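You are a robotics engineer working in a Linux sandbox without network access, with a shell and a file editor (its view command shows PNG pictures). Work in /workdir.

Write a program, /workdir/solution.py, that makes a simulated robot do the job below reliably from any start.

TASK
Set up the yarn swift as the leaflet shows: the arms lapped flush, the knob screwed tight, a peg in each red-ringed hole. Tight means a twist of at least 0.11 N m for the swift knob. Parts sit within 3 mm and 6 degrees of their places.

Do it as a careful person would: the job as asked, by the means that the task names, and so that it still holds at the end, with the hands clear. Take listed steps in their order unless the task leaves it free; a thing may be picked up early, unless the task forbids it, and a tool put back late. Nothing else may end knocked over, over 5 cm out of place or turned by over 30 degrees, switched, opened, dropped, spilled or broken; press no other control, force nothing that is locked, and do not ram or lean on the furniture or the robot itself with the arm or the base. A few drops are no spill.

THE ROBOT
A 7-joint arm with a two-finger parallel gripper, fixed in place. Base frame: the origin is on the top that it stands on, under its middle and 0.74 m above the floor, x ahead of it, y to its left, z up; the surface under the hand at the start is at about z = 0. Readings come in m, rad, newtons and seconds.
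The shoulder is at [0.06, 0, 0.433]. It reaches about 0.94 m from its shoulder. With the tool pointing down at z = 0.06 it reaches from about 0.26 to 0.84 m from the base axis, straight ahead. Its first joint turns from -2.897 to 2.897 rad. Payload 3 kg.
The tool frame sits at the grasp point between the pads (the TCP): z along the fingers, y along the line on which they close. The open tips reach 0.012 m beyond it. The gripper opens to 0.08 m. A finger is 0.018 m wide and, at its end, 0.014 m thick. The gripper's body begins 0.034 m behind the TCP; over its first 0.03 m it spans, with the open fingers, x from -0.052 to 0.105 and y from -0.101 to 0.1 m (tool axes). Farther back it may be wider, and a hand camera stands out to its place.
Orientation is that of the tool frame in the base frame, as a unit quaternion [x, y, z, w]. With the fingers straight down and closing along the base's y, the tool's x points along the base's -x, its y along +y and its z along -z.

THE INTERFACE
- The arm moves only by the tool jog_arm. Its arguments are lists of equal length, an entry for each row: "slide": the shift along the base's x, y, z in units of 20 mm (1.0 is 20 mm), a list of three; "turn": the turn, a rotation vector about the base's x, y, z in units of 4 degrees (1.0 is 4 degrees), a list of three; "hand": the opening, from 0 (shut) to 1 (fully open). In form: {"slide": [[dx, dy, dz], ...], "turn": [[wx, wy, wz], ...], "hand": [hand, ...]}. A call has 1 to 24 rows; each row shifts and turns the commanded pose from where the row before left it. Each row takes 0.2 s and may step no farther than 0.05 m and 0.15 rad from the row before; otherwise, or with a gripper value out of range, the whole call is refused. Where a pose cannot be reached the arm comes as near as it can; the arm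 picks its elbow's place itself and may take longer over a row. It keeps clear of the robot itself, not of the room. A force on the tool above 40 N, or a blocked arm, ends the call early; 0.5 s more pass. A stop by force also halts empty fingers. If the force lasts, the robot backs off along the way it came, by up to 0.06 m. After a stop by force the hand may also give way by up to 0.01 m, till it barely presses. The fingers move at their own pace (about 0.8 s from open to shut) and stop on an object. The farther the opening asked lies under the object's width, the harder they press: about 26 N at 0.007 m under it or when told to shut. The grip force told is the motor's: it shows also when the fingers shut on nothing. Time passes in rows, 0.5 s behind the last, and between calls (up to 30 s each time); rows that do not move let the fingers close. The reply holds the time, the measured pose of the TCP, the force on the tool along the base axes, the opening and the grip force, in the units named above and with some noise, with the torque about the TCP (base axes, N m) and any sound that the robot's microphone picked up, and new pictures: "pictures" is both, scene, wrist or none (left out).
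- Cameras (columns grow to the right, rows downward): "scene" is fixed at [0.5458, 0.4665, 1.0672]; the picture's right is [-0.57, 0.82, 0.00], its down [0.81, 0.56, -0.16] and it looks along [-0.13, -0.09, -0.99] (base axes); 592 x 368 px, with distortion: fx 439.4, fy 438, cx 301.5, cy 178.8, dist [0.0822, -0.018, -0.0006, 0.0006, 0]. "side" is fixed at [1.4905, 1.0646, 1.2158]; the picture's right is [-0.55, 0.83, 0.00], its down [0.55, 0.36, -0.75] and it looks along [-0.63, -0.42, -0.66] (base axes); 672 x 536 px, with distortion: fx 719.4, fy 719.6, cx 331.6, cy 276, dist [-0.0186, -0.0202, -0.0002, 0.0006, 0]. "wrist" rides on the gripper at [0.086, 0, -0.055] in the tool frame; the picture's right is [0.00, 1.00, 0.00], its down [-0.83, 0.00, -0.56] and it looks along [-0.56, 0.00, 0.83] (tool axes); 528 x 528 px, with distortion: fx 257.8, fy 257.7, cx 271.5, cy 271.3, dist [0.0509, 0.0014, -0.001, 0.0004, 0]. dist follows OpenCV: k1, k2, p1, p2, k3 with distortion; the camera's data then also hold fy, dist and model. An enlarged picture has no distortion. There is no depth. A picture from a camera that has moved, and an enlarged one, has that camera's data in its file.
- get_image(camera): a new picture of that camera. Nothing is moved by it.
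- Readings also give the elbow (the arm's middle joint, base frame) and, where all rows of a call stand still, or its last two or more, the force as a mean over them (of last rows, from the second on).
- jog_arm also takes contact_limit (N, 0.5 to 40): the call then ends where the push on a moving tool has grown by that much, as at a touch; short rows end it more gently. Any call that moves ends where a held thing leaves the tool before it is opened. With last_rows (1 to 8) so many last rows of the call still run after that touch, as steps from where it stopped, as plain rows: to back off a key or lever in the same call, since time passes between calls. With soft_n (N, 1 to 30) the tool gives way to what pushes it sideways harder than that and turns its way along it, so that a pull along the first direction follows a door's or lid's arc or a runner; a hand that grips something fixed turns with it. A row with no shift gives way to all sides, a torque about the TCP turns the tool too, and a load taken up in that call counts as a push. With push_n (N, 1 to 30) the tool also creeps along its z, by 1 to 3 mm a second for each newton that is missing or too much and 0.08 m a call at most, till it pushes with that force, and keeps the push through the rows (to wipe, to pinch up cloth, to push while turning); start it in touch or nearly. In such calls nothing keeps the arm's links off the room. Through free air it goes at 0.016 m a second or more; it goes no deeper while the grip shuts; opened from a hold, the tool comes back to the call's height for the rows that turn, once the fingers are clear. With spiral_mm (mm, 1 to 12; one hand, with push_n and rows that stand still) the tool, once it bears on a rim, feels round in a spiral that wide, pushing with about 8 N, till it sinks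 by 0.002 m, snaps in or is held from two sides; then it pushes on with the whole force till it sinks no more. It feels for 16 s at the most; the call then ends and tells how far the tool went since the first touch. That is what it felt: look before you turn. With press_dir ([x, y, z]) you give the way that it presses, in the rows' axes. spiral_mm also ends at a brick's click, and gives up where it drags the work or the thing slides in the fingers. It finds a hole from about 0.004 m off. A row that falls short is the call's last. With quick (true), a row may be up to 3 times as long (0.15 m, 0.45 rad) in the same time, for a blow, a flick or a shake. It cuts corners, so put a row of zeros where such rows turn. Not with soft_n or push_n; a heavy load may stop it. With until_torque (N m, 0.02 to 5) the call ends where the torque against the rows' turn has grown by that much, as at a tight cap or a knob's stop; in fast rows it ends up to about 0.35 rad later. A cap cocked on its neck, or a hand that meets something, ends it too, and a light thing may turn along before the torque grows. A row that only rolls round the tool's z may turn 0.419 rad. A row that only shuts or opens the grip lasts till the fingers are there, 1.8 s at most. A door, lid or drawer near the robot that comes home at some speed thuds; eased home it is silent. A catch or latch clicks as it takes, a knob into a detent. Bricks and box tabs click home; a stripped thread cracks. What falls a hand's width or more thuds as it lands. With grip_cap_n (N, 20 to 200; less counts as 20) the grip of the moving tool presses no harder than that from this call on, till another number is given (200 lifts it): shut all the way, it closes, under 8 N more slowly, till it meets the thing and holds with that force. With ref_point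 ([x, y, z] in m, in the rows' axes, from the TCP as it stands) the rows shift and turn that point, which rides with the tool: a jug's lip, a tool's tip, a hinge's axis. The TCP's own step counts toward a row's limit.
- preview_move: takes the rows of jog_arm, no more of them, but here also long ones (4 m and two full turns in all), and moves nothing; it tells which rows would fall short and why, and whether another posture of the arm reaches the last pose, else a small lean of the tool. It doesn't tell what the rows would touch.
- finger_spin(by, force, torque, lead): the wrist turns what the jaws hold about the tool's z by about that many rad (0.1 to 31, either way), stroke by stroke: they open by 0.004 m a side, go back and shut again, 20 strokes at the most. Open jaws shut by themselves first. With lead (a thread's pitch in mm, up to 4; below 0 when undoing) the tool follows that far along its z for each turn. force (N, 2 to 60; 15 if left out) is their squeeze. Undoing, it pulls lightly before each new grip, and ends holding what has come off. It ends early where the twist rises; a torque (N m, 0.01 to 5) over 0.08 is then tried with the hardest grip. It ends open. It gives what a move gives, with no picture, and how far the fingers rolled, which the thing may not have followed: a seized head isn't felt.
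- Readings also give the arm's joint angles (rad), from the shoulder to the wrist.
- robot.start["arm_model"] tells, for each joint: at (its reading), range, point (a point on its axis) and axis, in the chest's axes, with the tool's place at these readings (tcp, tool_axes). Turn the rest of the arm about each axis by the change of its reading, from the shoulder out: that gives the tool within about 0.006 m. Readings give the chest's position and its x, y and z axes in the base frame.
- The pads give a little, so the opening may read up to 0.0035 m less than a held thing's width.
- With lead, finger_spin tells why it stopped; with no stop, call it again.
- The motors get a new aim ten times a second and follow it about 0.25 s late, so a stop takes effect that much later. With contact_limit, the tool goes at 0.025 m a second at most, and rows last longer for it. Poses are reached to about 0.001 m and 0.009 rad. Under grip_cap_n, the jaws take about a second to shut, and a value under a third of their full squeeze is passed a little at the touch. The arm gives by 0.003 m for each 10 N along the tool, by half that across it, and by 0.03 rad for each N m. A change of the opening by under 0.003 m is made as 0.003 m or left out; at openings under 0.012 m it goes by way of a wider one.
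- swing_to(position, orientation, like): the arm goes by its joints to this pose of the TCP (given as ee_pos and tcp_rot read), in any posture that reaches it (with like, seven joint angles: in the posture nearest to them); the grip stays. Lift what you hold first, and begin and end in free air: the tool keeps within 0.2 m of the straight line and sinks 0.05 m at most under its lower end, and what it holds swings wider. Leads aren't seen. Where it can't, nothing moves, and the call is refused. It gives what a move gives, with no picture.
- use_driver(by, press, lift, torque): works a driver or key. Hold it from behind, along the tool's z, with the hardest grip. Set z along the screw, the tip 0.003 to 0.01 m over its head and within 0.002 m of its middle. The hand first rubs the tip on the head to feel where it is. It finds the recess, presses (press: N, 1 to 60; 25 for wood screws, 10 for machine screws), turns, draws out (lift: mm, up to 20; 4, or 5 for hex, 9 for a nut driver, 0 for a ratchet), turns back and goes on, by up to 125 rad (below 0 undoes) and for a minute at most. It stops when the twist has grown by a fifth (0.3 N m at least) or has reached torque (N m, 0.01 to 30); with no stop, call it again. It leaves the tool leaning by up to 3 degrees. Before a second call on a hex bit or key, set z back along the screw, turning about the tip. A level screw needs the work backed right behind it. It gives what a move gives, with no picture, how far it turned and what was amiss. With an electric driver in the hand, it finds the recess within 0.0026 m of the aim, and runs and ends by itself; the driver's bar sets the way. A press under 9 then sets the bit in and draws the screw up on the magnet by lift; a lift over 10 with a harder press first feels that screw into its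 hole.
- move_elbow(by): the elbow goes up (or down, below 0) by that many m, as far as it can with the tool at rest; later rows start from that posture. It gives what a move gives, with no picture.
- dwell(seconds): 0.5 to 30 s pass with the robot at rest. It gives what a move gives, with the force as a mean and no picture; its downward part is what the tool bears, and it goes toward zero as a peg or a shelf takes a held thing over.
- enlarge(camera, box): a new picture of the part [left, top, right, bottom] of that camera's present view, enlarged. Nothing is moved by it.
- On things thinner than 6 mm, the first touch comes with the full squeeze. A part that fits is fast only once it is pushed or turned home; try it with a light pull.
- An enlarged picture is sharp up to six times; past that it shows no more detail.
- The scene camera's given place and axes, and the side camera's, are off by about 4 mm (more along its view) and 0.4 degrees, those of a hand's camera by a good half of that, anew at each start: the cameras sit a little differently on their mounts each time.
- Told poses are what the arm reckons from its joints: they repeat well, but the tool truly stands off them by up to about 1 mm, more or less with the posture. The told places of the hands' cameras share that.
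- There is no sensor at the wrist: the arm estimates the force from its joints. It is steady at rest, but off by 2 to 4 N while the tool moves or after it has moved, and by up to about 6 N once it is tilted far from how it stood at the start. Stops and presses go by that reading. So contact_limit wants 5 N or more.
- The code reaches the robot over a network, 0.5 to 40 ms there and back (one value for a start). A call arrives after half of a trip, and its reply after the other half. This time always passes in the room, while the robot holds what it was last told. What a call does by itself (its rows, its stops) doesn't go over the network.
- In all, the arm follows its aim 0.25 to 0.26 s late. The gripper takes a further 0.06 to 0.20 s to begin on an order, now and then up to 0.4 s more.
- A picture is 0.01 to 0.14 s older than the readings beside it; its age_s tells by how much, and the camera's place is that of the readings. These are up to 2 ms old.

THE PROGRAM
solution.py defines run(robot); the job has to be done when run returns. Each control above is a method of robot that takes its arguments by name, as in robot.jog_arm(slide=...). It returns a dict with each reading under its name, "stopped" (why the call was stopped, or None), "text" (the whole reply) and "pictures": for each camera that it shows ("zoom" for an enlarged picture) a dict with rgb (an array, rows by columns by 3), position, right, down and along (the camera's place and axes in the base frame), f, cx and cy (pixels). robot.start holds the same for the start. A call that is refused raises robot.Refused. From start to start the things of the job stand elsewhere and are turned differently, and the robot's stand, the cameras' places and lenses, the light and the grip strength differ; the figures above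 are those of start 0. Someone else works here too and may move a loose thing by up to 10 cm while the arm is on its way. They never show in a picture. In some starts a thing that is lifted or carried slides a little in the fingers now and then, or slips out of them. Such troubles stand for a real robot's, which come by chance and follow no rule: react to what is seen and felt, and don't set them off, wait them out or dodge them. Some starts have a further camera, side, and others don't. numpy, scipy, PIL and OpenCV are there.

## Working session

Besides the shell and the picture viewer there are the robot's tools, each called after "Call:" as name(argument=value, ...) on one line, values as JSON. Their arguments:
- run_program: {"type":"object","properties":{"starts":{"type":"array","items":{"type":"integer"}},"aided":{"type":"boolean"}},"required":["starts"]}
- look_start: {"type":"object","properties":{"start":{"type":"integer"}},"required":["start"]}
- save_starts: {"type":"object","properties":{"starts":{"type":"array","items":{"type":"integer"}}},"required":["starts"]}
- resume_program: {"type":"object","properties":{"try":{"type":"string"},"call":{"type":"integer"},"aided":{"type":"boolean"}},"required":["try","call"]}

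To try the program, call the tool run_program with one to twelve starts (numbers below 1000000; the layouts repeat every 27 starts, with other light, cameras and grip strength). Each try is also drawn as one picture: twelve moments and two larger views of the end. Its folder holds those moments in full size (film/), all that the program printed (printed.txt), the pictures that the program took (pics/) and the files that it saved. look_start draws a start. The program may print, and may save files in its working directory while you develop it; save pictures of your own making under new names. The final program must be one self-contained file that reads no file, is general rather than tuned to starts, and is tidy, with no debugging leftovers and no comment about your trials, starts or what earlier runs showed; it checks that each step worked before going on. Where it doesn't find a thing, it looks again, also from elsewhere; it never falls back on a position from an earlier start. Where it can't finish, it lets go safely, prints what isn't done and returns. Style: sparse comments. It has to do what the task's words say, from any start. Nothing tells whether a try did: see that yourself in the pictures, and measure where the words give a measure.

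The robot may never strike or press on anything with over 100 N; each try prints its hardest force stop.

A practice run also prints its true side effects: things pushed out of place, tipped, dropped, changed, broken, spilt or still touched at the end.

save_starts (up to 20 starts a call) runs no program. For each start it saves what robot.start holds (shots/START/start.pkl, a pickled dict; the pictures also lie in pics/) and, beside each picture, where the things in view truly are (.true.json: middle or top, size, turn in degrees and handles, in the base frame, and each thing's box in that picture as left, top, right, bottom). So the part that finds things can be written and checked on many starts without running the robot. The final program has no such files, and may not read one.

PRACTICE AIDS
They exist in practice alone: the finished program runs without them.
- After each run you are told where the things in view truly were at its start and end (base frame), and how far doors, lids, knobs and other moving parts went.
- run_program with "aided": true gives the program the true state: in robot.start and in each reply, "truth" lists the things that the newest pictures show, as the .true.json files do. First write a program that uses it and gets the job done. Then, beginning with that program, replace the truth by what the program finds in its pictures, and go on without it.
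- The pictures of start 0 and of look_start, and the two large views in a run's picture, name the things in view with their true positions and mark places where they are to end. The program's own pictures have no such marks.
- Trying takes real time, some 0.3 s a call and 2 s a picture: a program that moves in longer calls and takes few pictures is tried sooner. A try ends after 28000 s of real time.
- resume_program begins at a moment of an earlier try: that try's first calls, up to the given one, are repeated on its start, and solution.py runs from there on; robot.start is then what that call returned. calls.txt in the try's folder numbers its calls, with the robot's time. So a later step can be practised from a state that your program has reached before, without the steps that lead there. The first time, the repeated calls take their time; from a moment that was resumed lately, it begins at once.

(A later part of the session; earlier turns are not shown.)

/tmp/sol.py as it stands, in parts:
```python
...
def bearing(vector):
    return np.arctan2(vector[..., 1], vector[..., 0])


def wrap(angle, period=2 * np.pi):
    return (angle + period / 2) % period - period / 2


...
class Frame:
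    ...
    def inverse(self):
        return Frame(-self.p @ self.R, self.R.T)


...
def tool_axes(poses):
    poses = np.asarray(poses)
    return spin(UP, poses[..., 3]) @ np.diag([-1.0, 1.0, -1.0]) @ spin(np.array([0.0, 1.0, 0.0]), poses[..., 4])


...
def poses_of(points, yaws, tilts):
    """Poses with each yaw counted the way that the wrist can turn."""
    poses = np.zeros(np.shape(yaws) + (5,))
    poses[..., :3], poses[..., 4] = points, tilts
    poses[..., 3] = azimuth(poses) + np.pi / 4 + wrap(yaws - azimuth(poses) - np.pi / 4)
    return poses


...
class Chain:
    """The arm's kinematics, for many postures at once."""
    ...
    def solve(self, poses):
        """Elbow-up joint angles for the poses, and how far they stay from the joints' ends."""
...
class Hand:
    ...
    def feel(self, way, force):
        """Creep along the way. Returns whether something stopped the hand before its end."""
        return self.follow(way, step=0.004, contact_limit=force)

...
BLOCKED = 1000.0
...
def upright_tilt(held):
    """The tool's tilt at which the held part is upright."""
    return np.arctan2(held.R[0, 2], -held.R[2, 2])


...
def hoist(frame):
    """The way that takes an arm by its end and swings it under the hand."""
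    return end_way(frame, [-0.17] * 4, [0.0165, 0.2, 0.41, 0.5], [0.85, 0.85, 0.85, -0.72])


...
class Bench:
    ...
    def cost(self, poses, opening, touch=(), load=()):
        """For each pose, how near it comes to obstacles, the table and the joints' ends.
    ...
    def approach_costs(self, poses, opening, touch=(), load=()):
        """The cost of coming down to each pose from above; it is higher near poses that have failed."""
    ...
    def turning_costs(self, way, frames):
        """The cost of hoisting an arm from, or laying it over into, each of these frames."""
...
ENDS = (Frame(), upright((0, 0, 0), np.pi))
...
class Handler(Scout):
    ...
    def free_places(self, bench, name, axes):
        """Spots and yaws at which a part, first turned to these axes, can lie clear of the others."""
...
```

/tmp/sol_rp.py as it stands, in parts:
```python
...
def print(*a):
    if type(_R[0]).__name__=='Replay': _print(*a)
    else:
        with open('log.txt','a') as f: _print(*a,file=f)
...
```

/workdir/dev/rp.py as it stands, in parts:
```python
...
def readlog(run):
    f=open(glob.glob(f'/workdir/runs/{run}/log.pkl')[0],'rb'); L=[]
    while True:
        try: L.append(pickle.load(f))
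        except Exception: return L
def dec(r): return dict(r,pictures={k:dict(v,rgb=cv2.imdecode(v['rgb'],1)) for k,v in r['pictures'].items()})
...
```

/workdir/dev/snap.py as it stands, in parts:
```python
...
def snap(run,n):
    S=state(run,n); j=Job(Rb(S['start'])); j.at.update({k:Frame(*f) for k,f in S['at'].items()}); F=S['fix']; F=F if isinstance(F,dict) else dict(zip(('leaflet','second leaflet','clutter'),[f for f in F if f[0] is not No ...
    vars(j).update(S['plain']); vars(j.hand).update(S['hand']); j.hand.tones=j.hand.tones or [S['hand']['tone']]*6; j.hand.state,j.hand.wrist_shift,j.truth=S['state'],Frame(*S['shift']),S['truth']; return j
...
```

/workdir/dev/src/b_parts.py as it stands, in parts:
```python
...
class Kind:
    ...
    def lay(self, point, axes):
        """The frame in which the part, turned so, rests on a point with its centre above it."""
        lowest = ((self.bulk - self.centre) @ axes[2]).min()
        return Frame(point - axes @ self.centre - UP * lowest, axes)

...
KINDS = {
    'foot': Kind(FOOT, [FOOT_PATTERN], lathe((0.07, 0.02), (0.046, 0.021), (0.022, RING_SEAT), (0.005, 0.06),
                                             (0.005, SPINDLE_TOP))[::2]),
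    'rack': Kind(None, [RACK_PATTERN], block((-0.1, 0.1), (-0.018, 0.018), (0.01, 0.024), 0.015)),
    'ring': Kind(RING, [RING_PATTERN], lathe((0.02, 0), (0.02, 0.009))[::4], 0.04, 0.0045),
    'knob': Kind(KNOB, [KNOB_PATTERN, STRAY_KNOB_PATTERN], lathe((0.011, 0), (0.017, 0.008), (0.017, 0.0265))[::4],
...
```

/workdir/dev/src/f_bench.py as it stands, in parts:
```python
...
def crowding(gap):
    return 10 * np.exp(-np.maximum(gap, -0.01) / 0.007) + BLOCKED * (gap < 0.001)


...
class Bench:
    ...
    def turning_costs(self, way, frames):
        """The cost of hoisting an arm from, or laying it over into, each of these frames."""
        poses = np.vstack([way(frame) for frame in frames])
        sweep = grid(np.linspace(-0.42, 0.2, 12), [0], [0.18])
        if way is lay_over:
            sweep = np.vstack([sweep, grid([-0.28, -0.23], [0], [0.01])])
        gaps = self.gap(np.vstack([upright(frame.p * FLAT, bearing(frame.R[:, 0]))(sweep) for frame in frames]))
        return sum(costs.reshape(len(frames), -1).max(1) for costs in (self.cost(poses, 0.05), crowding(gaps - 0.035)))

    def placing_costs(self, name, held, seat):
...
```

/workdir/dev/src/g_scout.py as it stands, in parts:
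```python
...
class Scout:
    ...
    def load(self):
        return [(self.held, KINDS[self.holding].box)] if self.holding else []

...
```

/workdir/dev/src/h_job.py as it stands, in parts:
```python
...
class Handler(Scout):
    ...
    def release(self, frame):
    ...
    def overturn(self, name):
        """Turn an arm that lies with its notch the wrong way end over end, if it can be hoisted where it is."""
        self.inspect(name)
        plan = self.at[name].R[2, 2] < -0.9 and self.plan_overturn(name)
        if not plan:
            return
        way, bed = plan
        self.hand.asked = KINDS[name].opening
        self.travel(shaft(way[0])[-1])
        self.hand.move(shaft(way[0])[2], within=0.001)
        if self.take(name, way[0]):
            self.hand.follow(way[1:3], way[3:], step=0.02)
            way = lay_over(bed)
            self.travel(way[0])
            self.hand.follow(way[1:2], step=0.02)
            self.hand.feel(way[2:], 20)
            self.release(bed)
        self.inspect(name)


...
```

View /workdir/runs/086_start0/film.png

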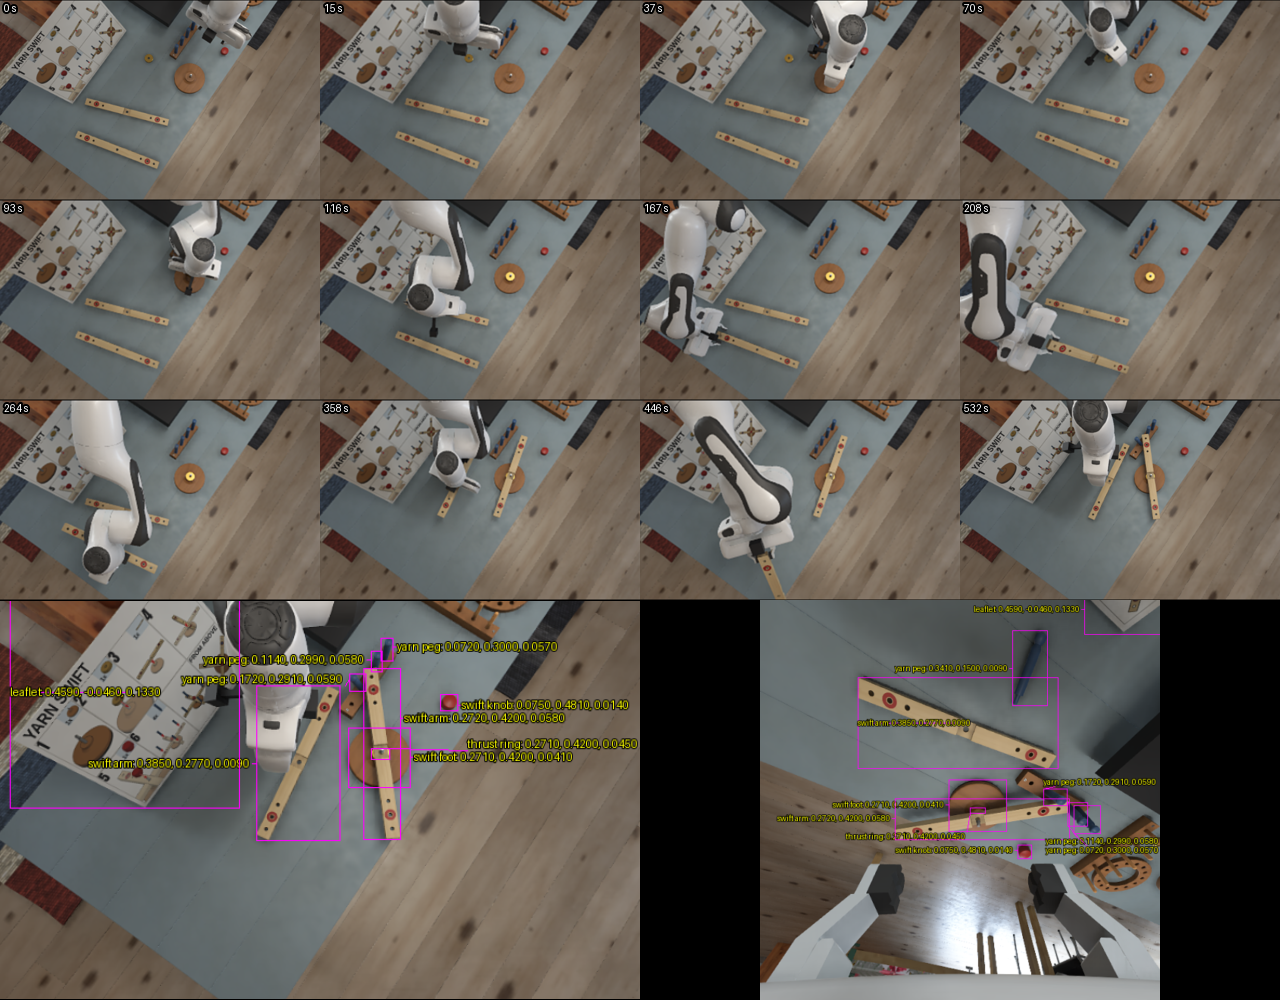

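```bash
cd /workdir/dev; cat snap.py; cat > v1.py <<'E'
import pickle,sys,numpy as np
np.set_printoptions(precision=3,suppress=True,linewidth=200)
from scipy.spatial.transform import Rotation
f=open(f'/workdir/runs/{sys.argv[1]}/log.pkl','rb'); n=0
while True:
    try: name,kw,r=pickle.load(f)
    except EOFError: break
    if int(sys.argv[2])<=n<=int(sys.argv[3]) and 'ee_pos' in r and name in('jog_arm','swing_to'):
        A=Rotation.from_quat(r['tcp_rot']).as_matrix()
        print(n,name[:5],len(kw.get('slide',[])),np.array(r['ee_pos']),'yaw %.2f tilt %.2f'%(np.arctan2(A[1,1],A[0,1])-np.pi/2,np.arcsin(A[2,0])),np.array(r['joint angles']),np.array(kw.get('like',[])),r['torque'],str(r['stopped'])[:30])
    if n==0: print(np.array(r['arm_model']['range']).T)
    n+=1
E
python3 v1.py 086_start0 228 262; python3 v1.py 086_start0 92 126
```

```text
"""snap(run, n): Job of the current code, with the state that the run's own code had after call n (at next call)"""
import rp,pickle,os,io,contextlib,numpy as np,build
G=build.load(); globals().update(G)
np.set_printoptions(precision=3,suppress=True,linewidth=190)
def state(run,n):
    p=f'/tmp/snap_{run}_{n}.pkl'; q=f'/workdir/runs/{run}/states.pkl'
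    if os.path.exists(q):
        f=open(q,'rb')
        while f.peek(1):
            m,_,S=pickle.load(f)
            if m==n: return dict(S,start=rp.dec(rp.readlog(run)[0][2]))
    if not os.path.exists(p):
        O=rp.load(run); R=rp.Replay(run,O,n); jobs=[]; init=O['Job'].__init__
        def new(s,r): init(s,r); jobs.append(s)
        O['Job'].__init__=new; O['print']=lambda *a:0
        with contextlib.redirect_stdout(io.StringIO()):
            try: O['run'](R)
            except rp.End: pass
        j=jobs[0]; fr=lambda f:f and (f.p,f.R)
        pickle.dump(dict(start=R.start,at={k:fr(f) for k,f in j.at.items()},fix=j.bench.fixtures,held=fr(j.held),plain={k:getattr(j,k) for k in ('holding','built','angle','racked','room','arms_told_apart','hole')},
          hand={k:getattr(j.hand,k) for k in ('scene_shift','tones','asked','width')},state={k:v for k,v in j.hand.state.items() if k!='pictures'},shift=fr(j.hand.wrist_shift),truth=R.truth),open(p,'wb'))
    return pickle.load(open(p,'rb'))
class Rb:
    def __init__(s,start): s.start=start
def snap(run,n):
    S=state(run,n); j=Job(Rb(S['start'])); j.at.update({k:Frame(*f) for k,f in S['at'].items()}); F=S['fix']; F=F if isinstance(F,dict) else dict(zip(('leaflet','second leaflet','clutter'),[f for f in F if f[0] is not None and not np.allclose(f[0][0],STAND[0]) and not np.allclose(f[0][0],BASE[0])])); j.bench.fixtures.update(F); j.held=S['held'] and Frame(*S['held'])
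    vars(j).update(S['plain']); vars(j.hand).update(S['hand']); j.hand.tones=j.hand.tones or [S['hand']['tone']]*6; j.hand.state,j.hand.wrist_shift,j.truth=S['state'],Frame(*S['shift']),S['truth']; return j
def why(j,pose,opening,skip=()):
    b=j.bench; out=[f'spare {b.chain.solve(pose[None])[1][0]:.2f}']; f=tool_frame(pose); boxes=HAND_BOXES+finger_boxes(opening)
    for n,(c,m) in b.obstacles(skip).items():
        l=f.inverse()(c); g=[length(l-np.clip(l,*x)).min()-m for x in boxes]
        if min(g)<.012: out.append(f'{n}:box{np.argmin(g)} {min(g)*1000:.0f}')
    return ' '.join(out)
[[-2.862 -1.728 -2.862  0.105 -2.862 -0.576 -3.648]
 [ 2.862  1.728  2.862  3.037  2.862  3.124  2.077]]
231 jog_a 3 [0.401 0.25  0.17 ] yaw -4.19 tilt -0.00 [ 0.546  0.22   0.075  2.642 -0.045  0.283 -1.429] [] [-0.07, 0.08, -0.11] None
232 swing 0 [0.453 0.259 0.17 ] yaw 1.48 tilt 0.26 [ 0.625  0.347 -0.005  2.356 -0.332  0.637 -0.578] [ 0.628  0.347 -0.008  2.357 -0.335  0.638 -0.574] [-0.1, 0.04, -0.21] None
233 swing 0 [0.516 0.27  0.17 ] yaw 0.77 tilt 0.58 [ 0.567  0.656  0.005  1.791 -0.115  1.272 -0.129] [ 0.574  0.657 -0.003  1.79  -0.111  1.271 -0.132] [-0.1, 0.22, -0.26] None
234 swing 0 [0.568 0.28  0.17 ] yaw 0.18 tilt 0.84 [ 0.44   1.    -0.01   1.208  0.197  1.759  0.201] [0.428 1.006 0.005 1.2   0.189 1.766 0.208] [0.21, 0.09, -0.27] None
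235 jog_a 5 [0.568 0.28  0.107] yaw 0.18 tilt 0.85 [ 0.436  1.145 -0.005  1.115  0.194  1.716  0.197] [] [0.12, 0.23, -0.36] None
236 jog_a 5 [0.568 0.28  0.046] yaw 0.18 tilt 0.86 [0.429 1.306 0.003 0.979 0.19  1.695 0.188] [] [0.23, 0.23, -0.41] None
237 jog_a 10 [0.568 0.28  0.017] yaw 0.18 tilt 0.84 [0.431 1.388 0.003 0.902 0.185 1.679 0.192] [] [0.25, 0.13, -0.23] None
238 jog_a 3 [0.568 0.28  0.017] yaw 0.18 tilt 0.84 [0.429 1.386 0.003 0.906 0.188 1.677 0.195] [] [0.19, 0.27, 0.0] None
239 jog_a 3 [0.568 0.28  0.017] yaw 0.18 tilt 0.84 [0.429 1.386 0.003 0.906 0.188 1.677 0.195] [] [0.16, 0.32, 0.02] None
240 jog_a 8 [0.569 0.28  0.107] yaw 0.17 tilt 0.84 [0.428 1.131 0.005 1.138 0.188 1.695 0.201] [] [0.39, 0.15, -0.41] None
241 jog_a 24 [0.567 0.28  0.456] yaw 0.18 tilt 0.07 [0.48  0.117 0.019 1.843 0.021 1.251 0.311] [] [-0.03, 0.16, -0.13] None
242 jog_a 9 [0.568 0.281 0.5  ] yaw 0.17 tilt -0.72 [ 0.387 -0.19   0.108  2.344 -0.59   0.353  0.813] [] [0.26, -0.15, 0.13] None
243 jog_a 3 [0.568 0.281 0.499] yaw 0.18 tilt -0.72 [ 0.384 -0.19   0.108  2.347 -0.595  0.346  0.82 ] [] [0.28, -0.18, 0.02] None
244 swing 0 [0.626 0.356 0.5  ] yaw 0.53 tilt -0.72 [ 0.497  0.059  0.061  2.101 -0.084  0.264  0.098] [ 0.557  0.059 -0.     2.104 -0.07   0.261  0.089] [0.12, -0.06, 0.04] None
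245 swing 0 [0.684 0.43  0.5  ] yaw 0.87 tilt -0.72 [ 0.595  0.33   0.003  1.705  0.414  0.436 -0.588] [ 0.591  0.329  0.008  1.705  0.425  0.441 -0.598] [0.3, 0.05, 0.05] None
246 jog_a 3 [0.684 0.43  0.499] yaw 0.88 tilt -0.72 [ 0.585  0.332  0.014  1.702  0.429  0.447 -0.606] [] [0.23, 0.01, 0.15] None
247 jog_a 3 [0.684 0.43  0.5  ] yaw 0.88 tilt -0.72 [ 0.585  0.33   0.014  1.7    0.428  0.449 -0.604] [] [0.16, 0.0, 0.12] None
248 jog_a 7 [0.684 0.429 0.41 ] yaw 0.87 tilt -1.00 [ 0.044  0.572  0.782  1.758  1.206 -0.112 -1.597] [] [0.45, 0.12, 0.16] None
249 jog_a 24 [0.665 0.408 0.354] yaw 0.87 tilt -1.01 [-0.298  0.92   1.239  1.883  0.976 -0.422 -1.74 ] [] [0.44, 0.0, 0.11] None
250 jog_a 24 [0.607 0.337 0.324] yaw 0.88 tilt -1.00 [-0.599  0.969  1.353  2.283  0.621 -0.543 -1.475] [] [0.4, 0.07, 0.23] None
251 jog_a 24 [0.571 0.293 0.295] yaw 0.87 tilt -1.00 [-0.6    0.717  1.049  2.506 -0.099 -0.572 -0.71 ] [] [0.35, 0.03, -0.1] None
252 jog_a 8 [0.57  0.293 0.385] yaw 0.87 tilt -1.00 [-0.876  0.52   1.347  2.532 -0.122 -0.389 -0.541] [] [0.37, -0.09, 0.07] None
253 jog_a 3 [0.571 0.294 0.4  ] yaw 0.87 tilt -1.00 [-0.939  0.501  1.414  2.531 -0.129 -0.354 -0.515] [] [0.35, -0.04, 0.17] None
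254 jog_a 6 [0.463 0.343 0.4  ] yaw 0.88 tilt -0.74 [-1.625  0.229  2.3    2.665 -0.031 -0.093 -0.22 ] [] [0.12, 0.08, 0.13] None
255 jog_a 6 [0.355 0.393 0.4  ] yaw 0.93 tilt -0.48 [-1.766  0.316  2.649  2.639 -0.375  0.321  0.264] [] [0.14, 0.31, 0.05] None
256 jog_a 6 [0.266 0.435 0.401] yaw 0.98 tilt -0.26 [-1.386  0.325  2.522  2.515 -0.377  0.668  0.429] [] [0.07, 0.14, 0.01] None
257 jog_a 6 [0.159 0.484 0.4  ] yaw 1.04 tilt -0.00 [-1.03   0.166  2.417  2.295 -0.133  0.974  0.424] [] [0.24, 0.05, -0.26] None
258 jog_a 5 [0.161 0.489 0.356] yaw 1.04 tilt -0.01 [-0.99   0.073  2.36   2.34  -0.07   0.845  0.377] [] [0.15, 0.05, -0.09] stopped in row 4: the force on
261 jog_a 3 [0.161 0.489 0.356] yaw 1.04 tilt -0.01 [-0.99   0.073  2.361  2.34  -0.072  0.845  0.377] [] [0.13, 0.07, -0.09] None
262 swing 0 [0.265 0.439 0.346] yaw 0.79 tilt 0.22 [0.759 0.03  0.351 2.232 0.082 1.089 0.271] [1.108 0.031 0.002 2.226 0.078 1.098 0.276] [0.54, 0.5, -0.34] None
[[-2.862 -1.728 -2.862  0.105 -2.862 -0.576 -3.648]
 [ 2.862  1.728  2.862  3.037  2.862  3.124  2.077]]
94 jog_a 3 [0.713 0.34  0.171] yaw -2.62 tilt 0.00 [ 0.476  0.913  0.002  1.354  0.007  0.871 -3.196] [] [0.15, 0.11, -0.02] None
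95 swing 0 [0.719 0.316 0.171] yaw -3.33 tilt 0.13 [ 0.463  0.85  -0.005  1.501 -0.117  0.693 -2.409] [ 0.459  0.85  -0.003  1.501 -0.114  0.693 -2.416] [-0.02, 0.11, -0.03] None
96 swing 0 [0.725 0.293 0.171] yaw -4.04 tilt 0.25 [ 0.454  0.866  0.002  1.461 -0.344  0.796 -1.553] [ 0.459  0.863 -0.008  1.467 -0.334  0.786 -1.556] [0.02, -0.02, 0.0] None
97 swing 0 [0.731 0.269 0.17 ] yaw 1.53 tilt 0.37 [ 0.457  0.995 -0.003  1.187 -0.347  1.166 -0.904] [ 0.459  0.991 -0.008  1.194 -0.345  1.159 -0.905] [0.09, -0.1, -0.1] None
98 swing 0 [0.721 0.239 0.171] yaw 0.82 tilt 0.49 [ 0.429  1.216 -0.061  0.756 -0.134  1.618 -0.398] [ 0.405  1.216 -0.005  0.756 -0.186  1.62  -0.381] [0.19, 0.03, -0.04] None
99 swing 0 [0.695 0.206 0.17 ] yaw 0.10 tilt 0.61 [ 0.297  1.222 -0.037  0.752  0.133  1.772  0.157] [0.278 1.218 0.003 0.757 0.1   1.766 0.166] [0.23, 0.14, -0.24] None
100 swing 0 [0.725 0.19  0.17 ] yaw -0.61 tilt 0.73 [0.122 1.274 0.028 0.707 0.449 1.723 0.691] [0.129 1.259 0.012 0.733 0.463 1.712 0.679] [0.49, 0.23, -0.07] None
101 swing 0 [0.756 0.174 0.17 ] yaw -1.32 tilt 0.85 [0.042 1.012 0.028 1.26  0.869 1.236 0.923] [0.045 1.01  0.023 1.263 0.875 1.237 0.922] [0.48, 0.21, 0.08] None
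102 jog_a 5 [0.755 0.174 0.107] yaw -1.33 tilt 0.85 [0.038 1.15  0.04  1.171 0.871 1.197 0.888] [] [0.44, 0.26, 0.1] None
103 jog_a 5 [0.755 0.173 0.047] yaw -1.33 tilt 0.85 [0.035 1.316 0.051 1.025 0.862 1.183 0.876] [] [0.65, 0.18, 0.15] None
104 jog_a 10 [0.755 0.174 0.016] yaw -1.33 tilt 0.85 [0.035 1.415 0.056 0.918 0.853 1.187 0.881] [] [0.42, 0.24, 0.19] None
105 jog_a 3 [0.755 0.174 0.016] yaw -1.33 tilt 0.85 [0.035 1.415 0.056 0.918 0.853 1.187 0.881] [] [0.38, 0.25, 0.2] None
106 jog_a 3 [0.755 0.174 0.016] yaw -1.32 tilt 0.85 [0.035 1.415 0.056 0.918 0.853 1.187 0.881] [] [0.41, 0.27, 0.22] None
107 jog_a 9 [0.755 0.174 0.107] yaw -1.32 tilt 0.84 [0.051 1.152 0.024 1.168 0.883 1.203 0.89 ] [] [0.3, 0.09, 0.19] None
108 jog_a 24 [0.756 0.174 0.456] yaw -1.32 tilt 0.07 [ 0.351  0.562 -0.183  1.213  0.173  1.379  1.485] [] [0.0, 0.2, -0.01] None
109 jog_a 9 [0.755 0.174 0.499] yaw -1.33 tilt -0.72 [ 0.679  0.644 -0.394  1.114 -0.483  1.515  1.73 ] [] [0.03, -0.23, -0.08] None
110 jog_a 3 [0.755 0.174 0.499] yaw -1.33 tilt -0.72 [ 0.679  0.649 -0.394  1.107 -0.483  1.52   1.724] [] [0.19, -0.28, -0.18] None
111 swing 0 [0.736 0.247 0.499] yaw -0.62 tilt -0.72 [ 0.494  0.333 -0.028  1.592 -0.759  0.988  1.447] [ 0.484  0.331 -0.015  1.596 -0.768  0.986  1.451] [0.13, -0.18, -0.11] None
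112 swing 0 [0.713 0.333 0.5  ] yaw 0.22 tilt -0.72 [ 0.463  0.251  0.01   1.819 -0.436  0.403  0.599] [ 0.478  0.251 -0.007  1.818 -0.433  0.402  0.597] [0.18, -0.03, 0.0] None
113 swing 0 [0.69  0.419 0.5  ] yaw 1.05 tilt -0.72 [ 0.515  0.34   0.052  1.66   0.585  0.56  -0.895] [ 0.547  0.34   0.012  1.658  0.6    0.568 -0.903] [0.38, 0.23, 0.22] None
114 swing 0 [0.671 0.492 0.5  ] yaw -4.54 tilt -0.72 [ 0.545  0.614  0.003  1.161  0.728  1.168 -1.426] [ 0.535  0.617  0.015  1.155  0.719  1.173 -1.421] [0.36, 0.14, 0.0] None
115 jog_a 3 [0.67  0.492 0.5  ] yaw -4.53 tilt -0.72 [ 0.539  0.623  0.005  1.143  0.726  1.19  -1.421] [] [0.36, 0.11, 0.07] None
116 jog_a 7 [0.67  0.493 0.409] yaw -4.54 tilt -0.99 [ 0.415  0.654  0.152  1.382  1.051  0.998 -1.78 ] [] [0.28, 0.01, 0.12] None
117 jog_a 24 [0.677 0.462 0.354] yaw -4.53 tilt -1.00 [ 0.353  0.695  0.175  1.445  1.084  0.99  -1.911] [] [0.45, 0.23, 0.17] None
118 jog_a 24 [0.692 0.372 0.324] yaw -4.53 tilt -1.00 [ 0.253  0.668  0.119  1.541  1.107  1.084 -2.047] [] [0.31, 0.16, 0.09] None
119 jog_a 24 [0.705 0.293 0.275] yaw -4.54 tilt -0.96 [ 0.166  0.709  0.084  1.574  1.068  1.119 -2.147] [] [0.32, 0.29, 0.14] None
120 jog_a 24 [0.717 0.227 0.208] yaw -4.54 tilt -0.73 [ 0.215  0.771 -0.037  1.567  0.92   1.031 -2.14 ] [] [0.7, 0.28, 0.11] None
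121 jog_a 24 [0.725 0.179 0.125] yaw -4.54 tilt -0.39 [ 0.342  0.89  -0.176  1.553  0.747  0.834 -2.061] [] [0.51, 0.2, -0.04] None
122 jog_a 24 [0.729 0.159 0.032] yaw -4.53 tilt -0.06 [ 0.508  1.121 -0.328  1.45   0.59   0.67  -1.869] [] [0.34, 0.2, 0.05] None
123 jog_a 6 [0.73  0.158 0.015] yaw -4.54 tilt 0.01 [ 0.541  1.173 -0.361  1.419  0.557  0.649 -1.806] [] [0.28, 0.03, 0.06] None
124 jog_a 3 [0.73  0.158 0.015] yaw -4.54 tilt 0.01 [ 0.541  1.173 -0.361  1.419  0.557  0.649 -1.806] [] [0.22, 0.02, 0.04] None
125 jog_a 3 [0.73  0.158 0.015] yaw -4.54 tilt 0.01 [ 0.541  1.173 -0.361  1.419  0.557  0.649 -1.806] [] [0.21, 0.02, 0.04] None
126 jog_a 9 [0.73  0.158 0.105] yaw -4.54 tilt 0.01 [ 0.597  0.972 -0.426  1.548  0.518  0.742 -1.796] [] [-0.05, -0.06, -0.08] None
```

```bash
cd /workdir/dev; cat > v2.py <<'E'
from snap import *
j=snap('086_start4',139); name=j.holding; kind=KINDS[name]
print(name,{k:np.round(f.p[:2],2) for k,f in j.at.items()}, {k:(c.min(0).round(2),c.max(0).round(2)) for k,(c,m) in j.bench.fixtures.items()})
wanted = wrap(upright_tilt(j.held) - kind.pitches); tilts=np.clip(wanted,-.5,.85); rest=np.argmin(np.maximum(abs(wanted-tilts),.5)); print(wanted,rest)
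b=j.bench
places=j.free_places(b,name,tool_axes([0,0,0,0,wanted[rest]])@j.held.R); print(len(places))
lying=[kind.lay(s,tool_axes([0,0,0,y,wanted[rest]])@j.held.R) for s,y in places]
poses=poses_of([(f@j.held.inverse()).p for f in lying],np.array([y for _,y in places]),tilts[rest])
c=b.approach_costs(poses,kind.opening,load=j.load); print('approach ok',(c<BLOCKED).sum())
for e in ENDS:
    fr=[f@e for f in lying]
    P=np.vstack([hoist(f) for f in fr]); C=b.cost(P,0.05).reshape(len(fr),-1); q,sp=b.chain.solve(P)
    print('cost ok per stage',(C<BLOCKED).sum(0),'spare ok',(sp.reshape(len(fr),-1)>.02).sum(0),'all',(C.max(1)<BLOCKED).sum(),'turning',(b.turning_costs(hoist,fr)<BLOCKED).sum(), 'with approach',((b.turning_costs(hoist,fr)<BLOCKED)&(c<BLOCKED)).sum())
P=np.array([np.r_[s[:2],y] for s,y in places]); print(P.min(0),P.max(0)); print(np.unique(np.round(np.degrees(P[:,2])),return_counts=True))
print(j.room.points[np.unique(j.room.convex_hull)].round(2))
E
python3 v2.py
```

```text
lower arm {'foot': array([0.36, 0.36]), 'rack': array([0.14, 0.3 ]), 'peg 1': array([0.07, 0.3 ]), 'peg 2': array([0.12, 0.3 ]), 'peg 3': array([0.16, 0.3 ]), 'peg 4': array([0.21, 0.3 ]), 'upper arm': array([0.63, 0.32]), 'knob': array([0.41, 0.5 ]), 'ring': array([0.36, 0.36])} {'stand': (array([-0.19, -0.13,  0.07]), array([0.15, 0.21, 0.7 ])), 'base': (array([-0.03, -0.09,  0.13]), array([0.15, 0.09, 0.22])), 'leaflet': (array([ 0.25, -0.08,  0.  ]), array([0.67, 0.12, 0.27])), 'clutter': (array([-0.48,  0.25,  0.02]), array([-0.1 ,  0.49,  0.1 ]))}
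[ 3.139 -0.003] 1
94
approach ok 44
cost ok per stage [ 0 21 19 53] spare ok [19 21 19 53] all 0 turning 0 with approach 0
cost ok per stage [ 0 21 19 53] spare ok [19 21 19 53] all 0 turning 0 with approach 0
[0.325 0.25  0.   ] [0.825 0.375 4.887]
(array([  0.,  40.,  50.,  60.,  70.,  80.,  90., 100., 180., 220., 230., 240., 250., 260., 270., 280.]), array([ 2,  3,  7, 13,  7,  7,  4,  4,  2,  3,  7, 13,  7,  7,  4,  4]))
[[0.04 0.28]
 [0.04 0.29]
 [0.04 0.31]
 [0.04 0.32]
 [0.56 0.15]
 [0.86 0.15]
 [0.85 0.14]
 [0.83 0.14]
 [0.86 0.16]
 [0.86 0.18]
 [0.85 0.2 ]
 [0.85 0.21]
 [0.85 0.23]
 [0.85 0.25]
 [0.85 0.27]
 [0.84 0.28]
 [0.84 0.3 ]
 [0.84 0.32]
 [0.84 0.33]
 [0.83 0.35]
 [0.83 0.37]
 [0.83 0.39]
 [0.83 0.4 ]
 [0.83 0.42]
 [0.82 0.44]
 [0.82 0.45]
 [0.82 0.47]
 [0.82 0.49]
 [0.81 0.51]
 [0.81 0.52]
 [0.34 0.18]
 [0.35 0.18]
 [0.4  0.52]
 [0.41 0.52]]
```

View /workdir/runs/086_start4/film.png

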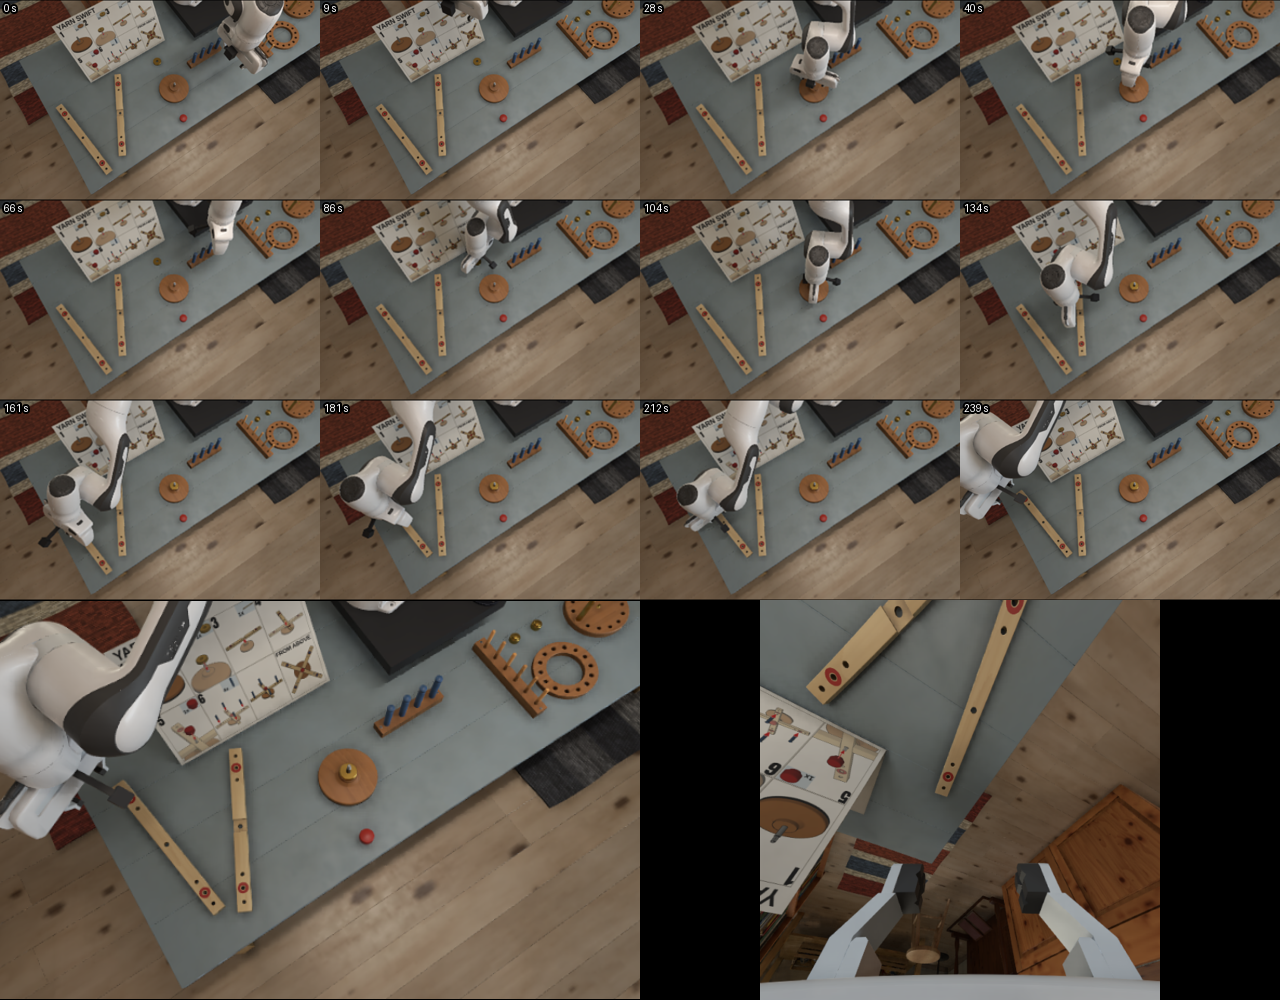

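```bash
cd /workdir/dev; cat > v3.py <<'E'
from snap import *
import sys
for run in ['086_start0','086_start298','086_start8','086_start10','086_start21']:
    L=rp.readlog(run); ch=Chain(rp.dec(L[0][2])); out=[]
    for n,(name,kw,r) in enumerate(L):
        if name=='jog_arm' and r['opening']>.02 and r['opening']<.032:
            A=Rotation.from_quat(r['tcp_rot']).as_matrix(); tilt=np.arcsin(A[2,0])
            if tilt<-.65 or (out and out[-1][0]==n-1 and tilt<-.03):
                P=poses_of(np.array(r['ee_pos']),np.array([bearing(A[:,1])-np.pi/2]),tilt); q=ch.solve(P)[0][0]
                out.append((n,q[4],q[5],r['joint angles'][2],r['joint angles'][5]))
    print(run,' | '.join('%d plan q5 %.1f q6 %.2f real q3 %.1f q6 %.2f'%o for o in out).replace('plan ','').replace('real','/'))
E
python3 v3.py
```

```text
086_start0 109 q5 -0.7 q6 1.59 / q3 -0.4 q6 1.51 | 110 q5 -0.7 q6 1.58 / q3 -0.4 q6 1.52 | 115 q5 0.7 q6 1.18 / q3 0.0 q6 1.19 | 116 q5 1.1 q6 1.04 / q3 0.2 q6 1.00 | 117 q5 1.2 q6 1.04 / q3 0.2 q6 0.99 | 118 q5 1.2 q6 1.12 / q3 0.1 q6 1.08 | 119 q5 1.1 q6 1.14 / q3 0.1 q6 1.12 | 120 q5 0.9 q6 1.01 / q3 -0.0 q6 1.03 | 121 q5 0.6 q6 0.77 / q3 -0.2 q6 0.83 | 122 q5 0.1 q6 0.59 / q3 -0.3 q6 0.67 | 242 q5 -0.6 q6 0.36 / q3 0.1 q6 0.35 | 243 q5 -0.6 q6 0.36 / q3 0.1 q6 0.35 | 246 q5 0.4 q6 0.44 / q3 0.0 q6 0.45 | 247 q5 0.4 q6 0.45 / q3 0.0 q6 0.45 | 248 q5 1.6 q6 0.14 / q3 0.8 q6 -0.11 | 249 q5 2.0 q6 0.19 / q3 1.2 q6 -0.42 | 250 q5 2.3 q6 0.31 / q3 1.4 q6 -0.54 | 251 q5 2.4 q6 0.42 / q3 1.0 q6 -0.57 | 252 q5 2.1 q6 0.31 / q3 1.3 q6 -0.39 | 253 q5 2.0 q6 0.29 / q3 1.4 q6 -0.35 | 254 q5 1.2 q6 0.02 / q3 2.3 q6 -0.09 | 255 q5 0.0 q6 0.29 / q3 2.6 q6 0.32 | 256 q5 -0.1 q6 0.63 / q3 2.5 q6 0.67
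086_start298 145 q5 -0.8 q6 1.02 / q3 0.5 q6 0.86 | 146 q5 -0.8 q6 1.02 / q3 0.5 q6 0.86 | 151 q5 0.8 q6 0.54 / q3 0.0 q6 0.54 | 248 q5 -0.7 q6 0.51 / q3 0.3 q6 0.43 | 249 q5 -0.7 q6 0.50 / q3 0.3 q6 0.41 | 254 q5 0.7 q6 1.46 / q3 0.0 q6 1.47 | 255 q5 0.7 q6 1.45 / q3 0.0 q6 1.46 | 256 q5 0.9 q6 1.44 / q3 -0.1 q6 1.40 | 257 q5 0.9 q6 1.38 / q3 -0.2 q6 1.35 | 258 q5 0.8 q6 1.44 / q3 -0.3 q6 1.43 | 259 q5 0.7 q6 1.41 / q3 -0.4 q6 1.44 | 260 q5 0.5 q6 1.13 / q3 -0.4 q6 1.19 | 261 q5 0.5 q6 0.66 / q3 -0.3 q6 0.75 | 262 q5 0.2 q6 0.09 / q3 -0.2 q6 0.21
086_start8 161 q5 -0.6 q6 0.41 / q3 0.2 q6 0.35 | 162 q5 -0.6 q6 0.41 / q3 0.2 q6 0.35 | 167 q5 0.8 q6 1.32 / q3 -0.0 q6 1.31 | 168 q5 1.0 q6 1.32 / q3 -0.2 q6 1.26 | 169 q5 1.0 q6 1.29 / q3 -0.2 q6 1.24 | 170 q5 0.9 q6 1.36 / q3 -0.4 q6 1.35 | 171 q5 0.8 q6 1.35 / q3 -0.5 q6 1.41 | 172 q5 0.6 q6 1.08 / q3 -0.4 q6 1.16 | 173 q5 0.6 q6 0.63 / q3 -0.4 q6 0.75 | 174 q5 0.3 q6 0.08 / q3 -0.3 q6 0.27 | 290 q5 0.8 q6 1.20 / q3 0.2 q6 1.17 | 291 q5 0.7 q6 1.35 / q3 0.3 q6 1.31 | 292 q5 1.0 q6 1.33 / q3 0.3 q6 1.25 | 293 q5 1.0 q6 1.31 / q3 0.3 q6 1.23 | 294 q5 1.0 q6 1.41 / q3 0.2 q6 1.34 | 295 q5 0.9 q6 1.45 / q3 0.2 q6 1.39 | 296 q5 0.7 q6 1.29 / q3 0.1 q6 1.28 | 297 q5 0.4 q6 0.99 / q3 -0.0 q6 1.00 | 298 q5 0.1 q6 0.65 / q3 -0.2 q6 0.68
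086_start10 101 q5 0.4 q6 0.29 / q3 -0.1 q6 0.27 | 102 q5 0.4 q6 0.28 / q3 -0.1 q6 0.26 | 107 q5 0.8 q6 0.87 / q3 0.1 q6 0.87 | 108 q5 1.4 q6 0.83 / q3 0.1 q6 0.83 | 109 q5 1.4 q6 0.85 / q3 -0.0 q6 0.86 | 110 q5 1.4 q6 0.97 / q3 -0.1 q6 0.98 | 111 q5 1.3 q6 1.00 / q3 -0.2 q6 1.04 | 112 q5 1.1 q6 0.80 / q3 -0.2 q6 0.87 | 113 q5 0.9 q6 0.47 / q3 -0.2 q6 0.58 | 114 q5 0.3 q6 0.12 / q3 -0.3 q6 0.31 | 188 q5 -0.6 q6 0.41 / q3 0.2 q6 0.35 | 189 q5 -0.6 q6 0.40 / q3 0.2 q6 0.35 | 195 q5 0.3 q6 2.00 / q3 0.0 q6 2.00 | 196 q5 0.3 q6 2.01 / q3 0.0 q6 2.01 | 197 q5 0.3 q6 1.90 / q3 -0.1 q6 1.89 | 198 q5 0.3 q6 1.72 / q3 -0.1 q6 1.72 | 199 q5 0.2 q6 1.68 / q3 -0.1 q6 1.68 | 200 q5 0.2 q6 1.62 / q3 -0.1 q6 1.62 | 201 q5 0.2 q6 1.31 / q3 -0.1 q6 1.31
086_start21 163 q5 -0.8 q6 0.55 / q3 0.1 q6 0.55 | 164 q5 -0.8 q6 0.55 / q3 0.1 q6 0.54 | 168 q5 0.7 q6 1.29 / q3 0.1 q6 1.27 | 169 q5 1.1 q6 1.09 / q3 0.2 q6 1.04 | 170 q5 1.1 q6 1.08 / q3 0.2 q6 1.02 | 171 q5 1.1 q6 1.15 / q3 0.2 q6 1.09 | 172 q5 1.1 q6 1.19 / q3 0.2 q6 1.14 | 173 q5 0.8 q6 1.06 / q3 0.0 q6 1.05 | 174 q5 0.5 q6 0.85 / q3 -0.1 q6 0.90 | 175 q5 0.1 q6 0.70 / q3 -0.3 q6 0.74 | 290 q5 0.8 q6 1.24 / q3 0.2 q6 1.21 | 291 q5 0.7 q6 1.40 / q3 0.2 q6 1.37 | 292 q5 0.7 q6 1.39 / q3 0.2 q6 1.36 | 293 q5 1.0 q6 1.38 / q3 0.3 q6 1.30 | 294 q5 1.0 q6 1.36 / q3 0.3 q6 1.27 | 295 q5 0.9 q6 1.47 / q3 0.3 q6 1.40 | 296 q5 0.8 q6 1.50 / q3 0.2 q6 1.45 | 297 q5 0.6 q6 1.37 / q3 0.1 q6 1.34 | 298 q5 0.4 q6 1.04 / q3 -0.0 q6 1.04 | 299 q5 0.1 q6 0.70 / q3 -0.2 q6 0.73
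```

```bash
cd /workdir/dev; sed -n '/prepare_cross/,$p' ../runs/086_start298/log.txt | grep -v "measure_\|plan " | cut -c1-170 | head -40; python3 - <<'E'
p='src/f_bench.py'; s=open(p).read()
a='''        return sum(costs.reshape(len(frames), -1).max(1) for costs in (self.cost(poses, 0.05), crowding(gaps - 0.035)))
'''
b='''        joints = self.chain.solve(poses)[0]
        folding = BLOCKED * ((abs(joints[:, 4]) > 1) & (joints[:, 5] < 0.5))
        return sum(costs.reshape(len(frames), -1).max(1) for costs in (self.cost(poses, 0.05), folding, crowding(gaps - 0.035)))
'''
assert a in s; open(p,'w').write(s.replace(a,b))
p='src/h_job.py'; s=open(p).read()
a='''            self.hand.feel(way[2:], 20)
            self.release(bed)
'''
b='''            with suppress(Mishap):
                self.hand.feel(way[2:], 20)
            self.release(bed)
'''
assert a in s; open(p,'w').write(s.replace(a,b))
E
python3 build.py dbg.py x_flip.py
```

```text
> prepare_cross[] #74 t105.0
 > inspect['lower arm'] #74 t105.0
  locate['lower arm'] #82 -> True [346.7 -88.    0. ] y123.1 t[0. 0.] truth [0.346, -0.088, 0.009] y123.0 t0 q[0.97, 0.97, 0.97, 0.46, 0.29, 0.98, 0.64] pose [ 0.3728 -0.
 plan_cross[] #82 ->  172
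> mount['lower arm'] #82 t112.7
 > overturn['lower arm'] #82 t112.7
  > inspect['lower arm'] #82 t112.7
   locate['lower arm'] #89 -> True [ 264.9 -191.9   18. ] y147.3 t[0. 0.] truth [0.265, -0.192, 0.009] y147.0 t180 q[1.0, 1.0, 1.0, 1.0, 1.0, 1.0, 1.0] pose [ 0.2983 -0.2
 > pick['lower arm'] #89 t134.5
  > inspect['lower arm'] #89 t134.5
   locate['lower arm'] #93 -> True [ 264.9 -191.9   18. ] y147.3 t[0. 0.] truth [0.265, -0.192, 0.009] y147.0 t180 q[1.0, 1.0, 1.0, 1.0, 1.0, 1.0, 1.0] pose [ 0.2983 -0.2
  > spin_cross[] #93 t138.9
  locate['lower arm'] #97 -> True [ 264.7 -191.7   18. ] y147.3 t[0. 0.] truth [0.265, -0.192, 0.009] y147.0 t180 q[0.99, 0.99, 0.99, 0.99, 0.99, 0.99, 0.99] pose [ 0.292
  locate['lower arm'] #101 -> True [ 264.8 -191.9   18. ] y147.3 t[0. 0.] truth [0.265, -0.192, 0.009] y147.0 t180 q[0.98, 0.98, 0.98, 0.98, 0.98, 0.99, 0.99] pose [ 0.29
 > insert[] #107 t161.1
 > put_down[] #107 t161.1
   #113 t176.2 jog_arm [0.4556, -0.0326, 0.0166] F [-0.5, -2.2, 0.5] op 0.0297 stopped in row 24: the force on the tool changed by as much as was asked; the commanded po 
  > release[] #113 t176.2
  > find['lower arm'] #116 t180.9
   identify['lower arm'] #129 -> True [449.9   0.3  18. ] y-80.0 t[-0.  0.] up [-0.  0. -1.] truth [0.45, 0.0, 0.009] y100.0 t180 q0.95
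> mount['lower arm'] #129 t198.3
 > overturn['lower arm'] #129 t198.3
  > inspect['lower arm'] #129 t198.3
   locate['lower arm'] #133 -> True [450.    0.4  18. ] y-80.0 t[-0.  0.] truth [0.45, 0.0, 0.009] y100.0 t180 q[0.95, 0.95, 0.95, 0.13, 0.21, 0.85, 0.85] pose [ 0.4491  
   #152 t245.7 jog_arm [0.5607, 0.2725, 0.4109] F [-0.2, -4.1, 5.0] op 0.0 stopped in row 6: the held thing left the tool; the commanded pose is now the measured one []  
Trying again: a part slipped out of the fingers
> find['lower arm'] #155 t250.6
 identify['lower arm'] #185 -> True [470.6 127.6   0. ] y55.3 t[0. 0.] up [0. 0. 1.] truth [0.471, 0.128, 0.009] y55.0 t0 q0.94
> find_swift[] #185 t288.0
> mount['lower arm'] #191 t300.6
 > pick['lower arm'] #191 t300.6
  locate['lower arm'] #199 -> True [470.6 128.    0. ] y55.3 t[0. 0.] truth [0.471, 0.128, 0.009] y55.0 t0 q[1.0, 0.57, 1.0, 0.22, 0.23, 1.0, 0.62] pose [0.4907 0.1559 0.
  locate['lower arm'] #203 -> True [470.7 127.7   0. ] y55.3 t[0. 0.] truth [0.471, 0.128, 0.009] y55.0 t0 q[0.99, 0.99, 0.99, 0.99, 0.99, 0.99, 0.62] pose [0.4913 0.1565
 > insert[] #208 t325.5
   #222 t339.7 jog_arm [0.5982, 0.064, 0.065] F [0.9, -1.0, 0.7] op 0.0297 stopped in row 12: the force on the tool changed by as much as was asked; the commanded po []  
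  > release[] #222 t339.7
 leave[] #228 ->  q[0.98] fit [563.2  68.5  49.3] y172.5 t[0.1 0.4]
> mount['upper arm'] #228 t345.0
 > overturn['upper arm'] #228 t345.0
  > inspect['upper arm'] #228 t345.0
1857 lines
```

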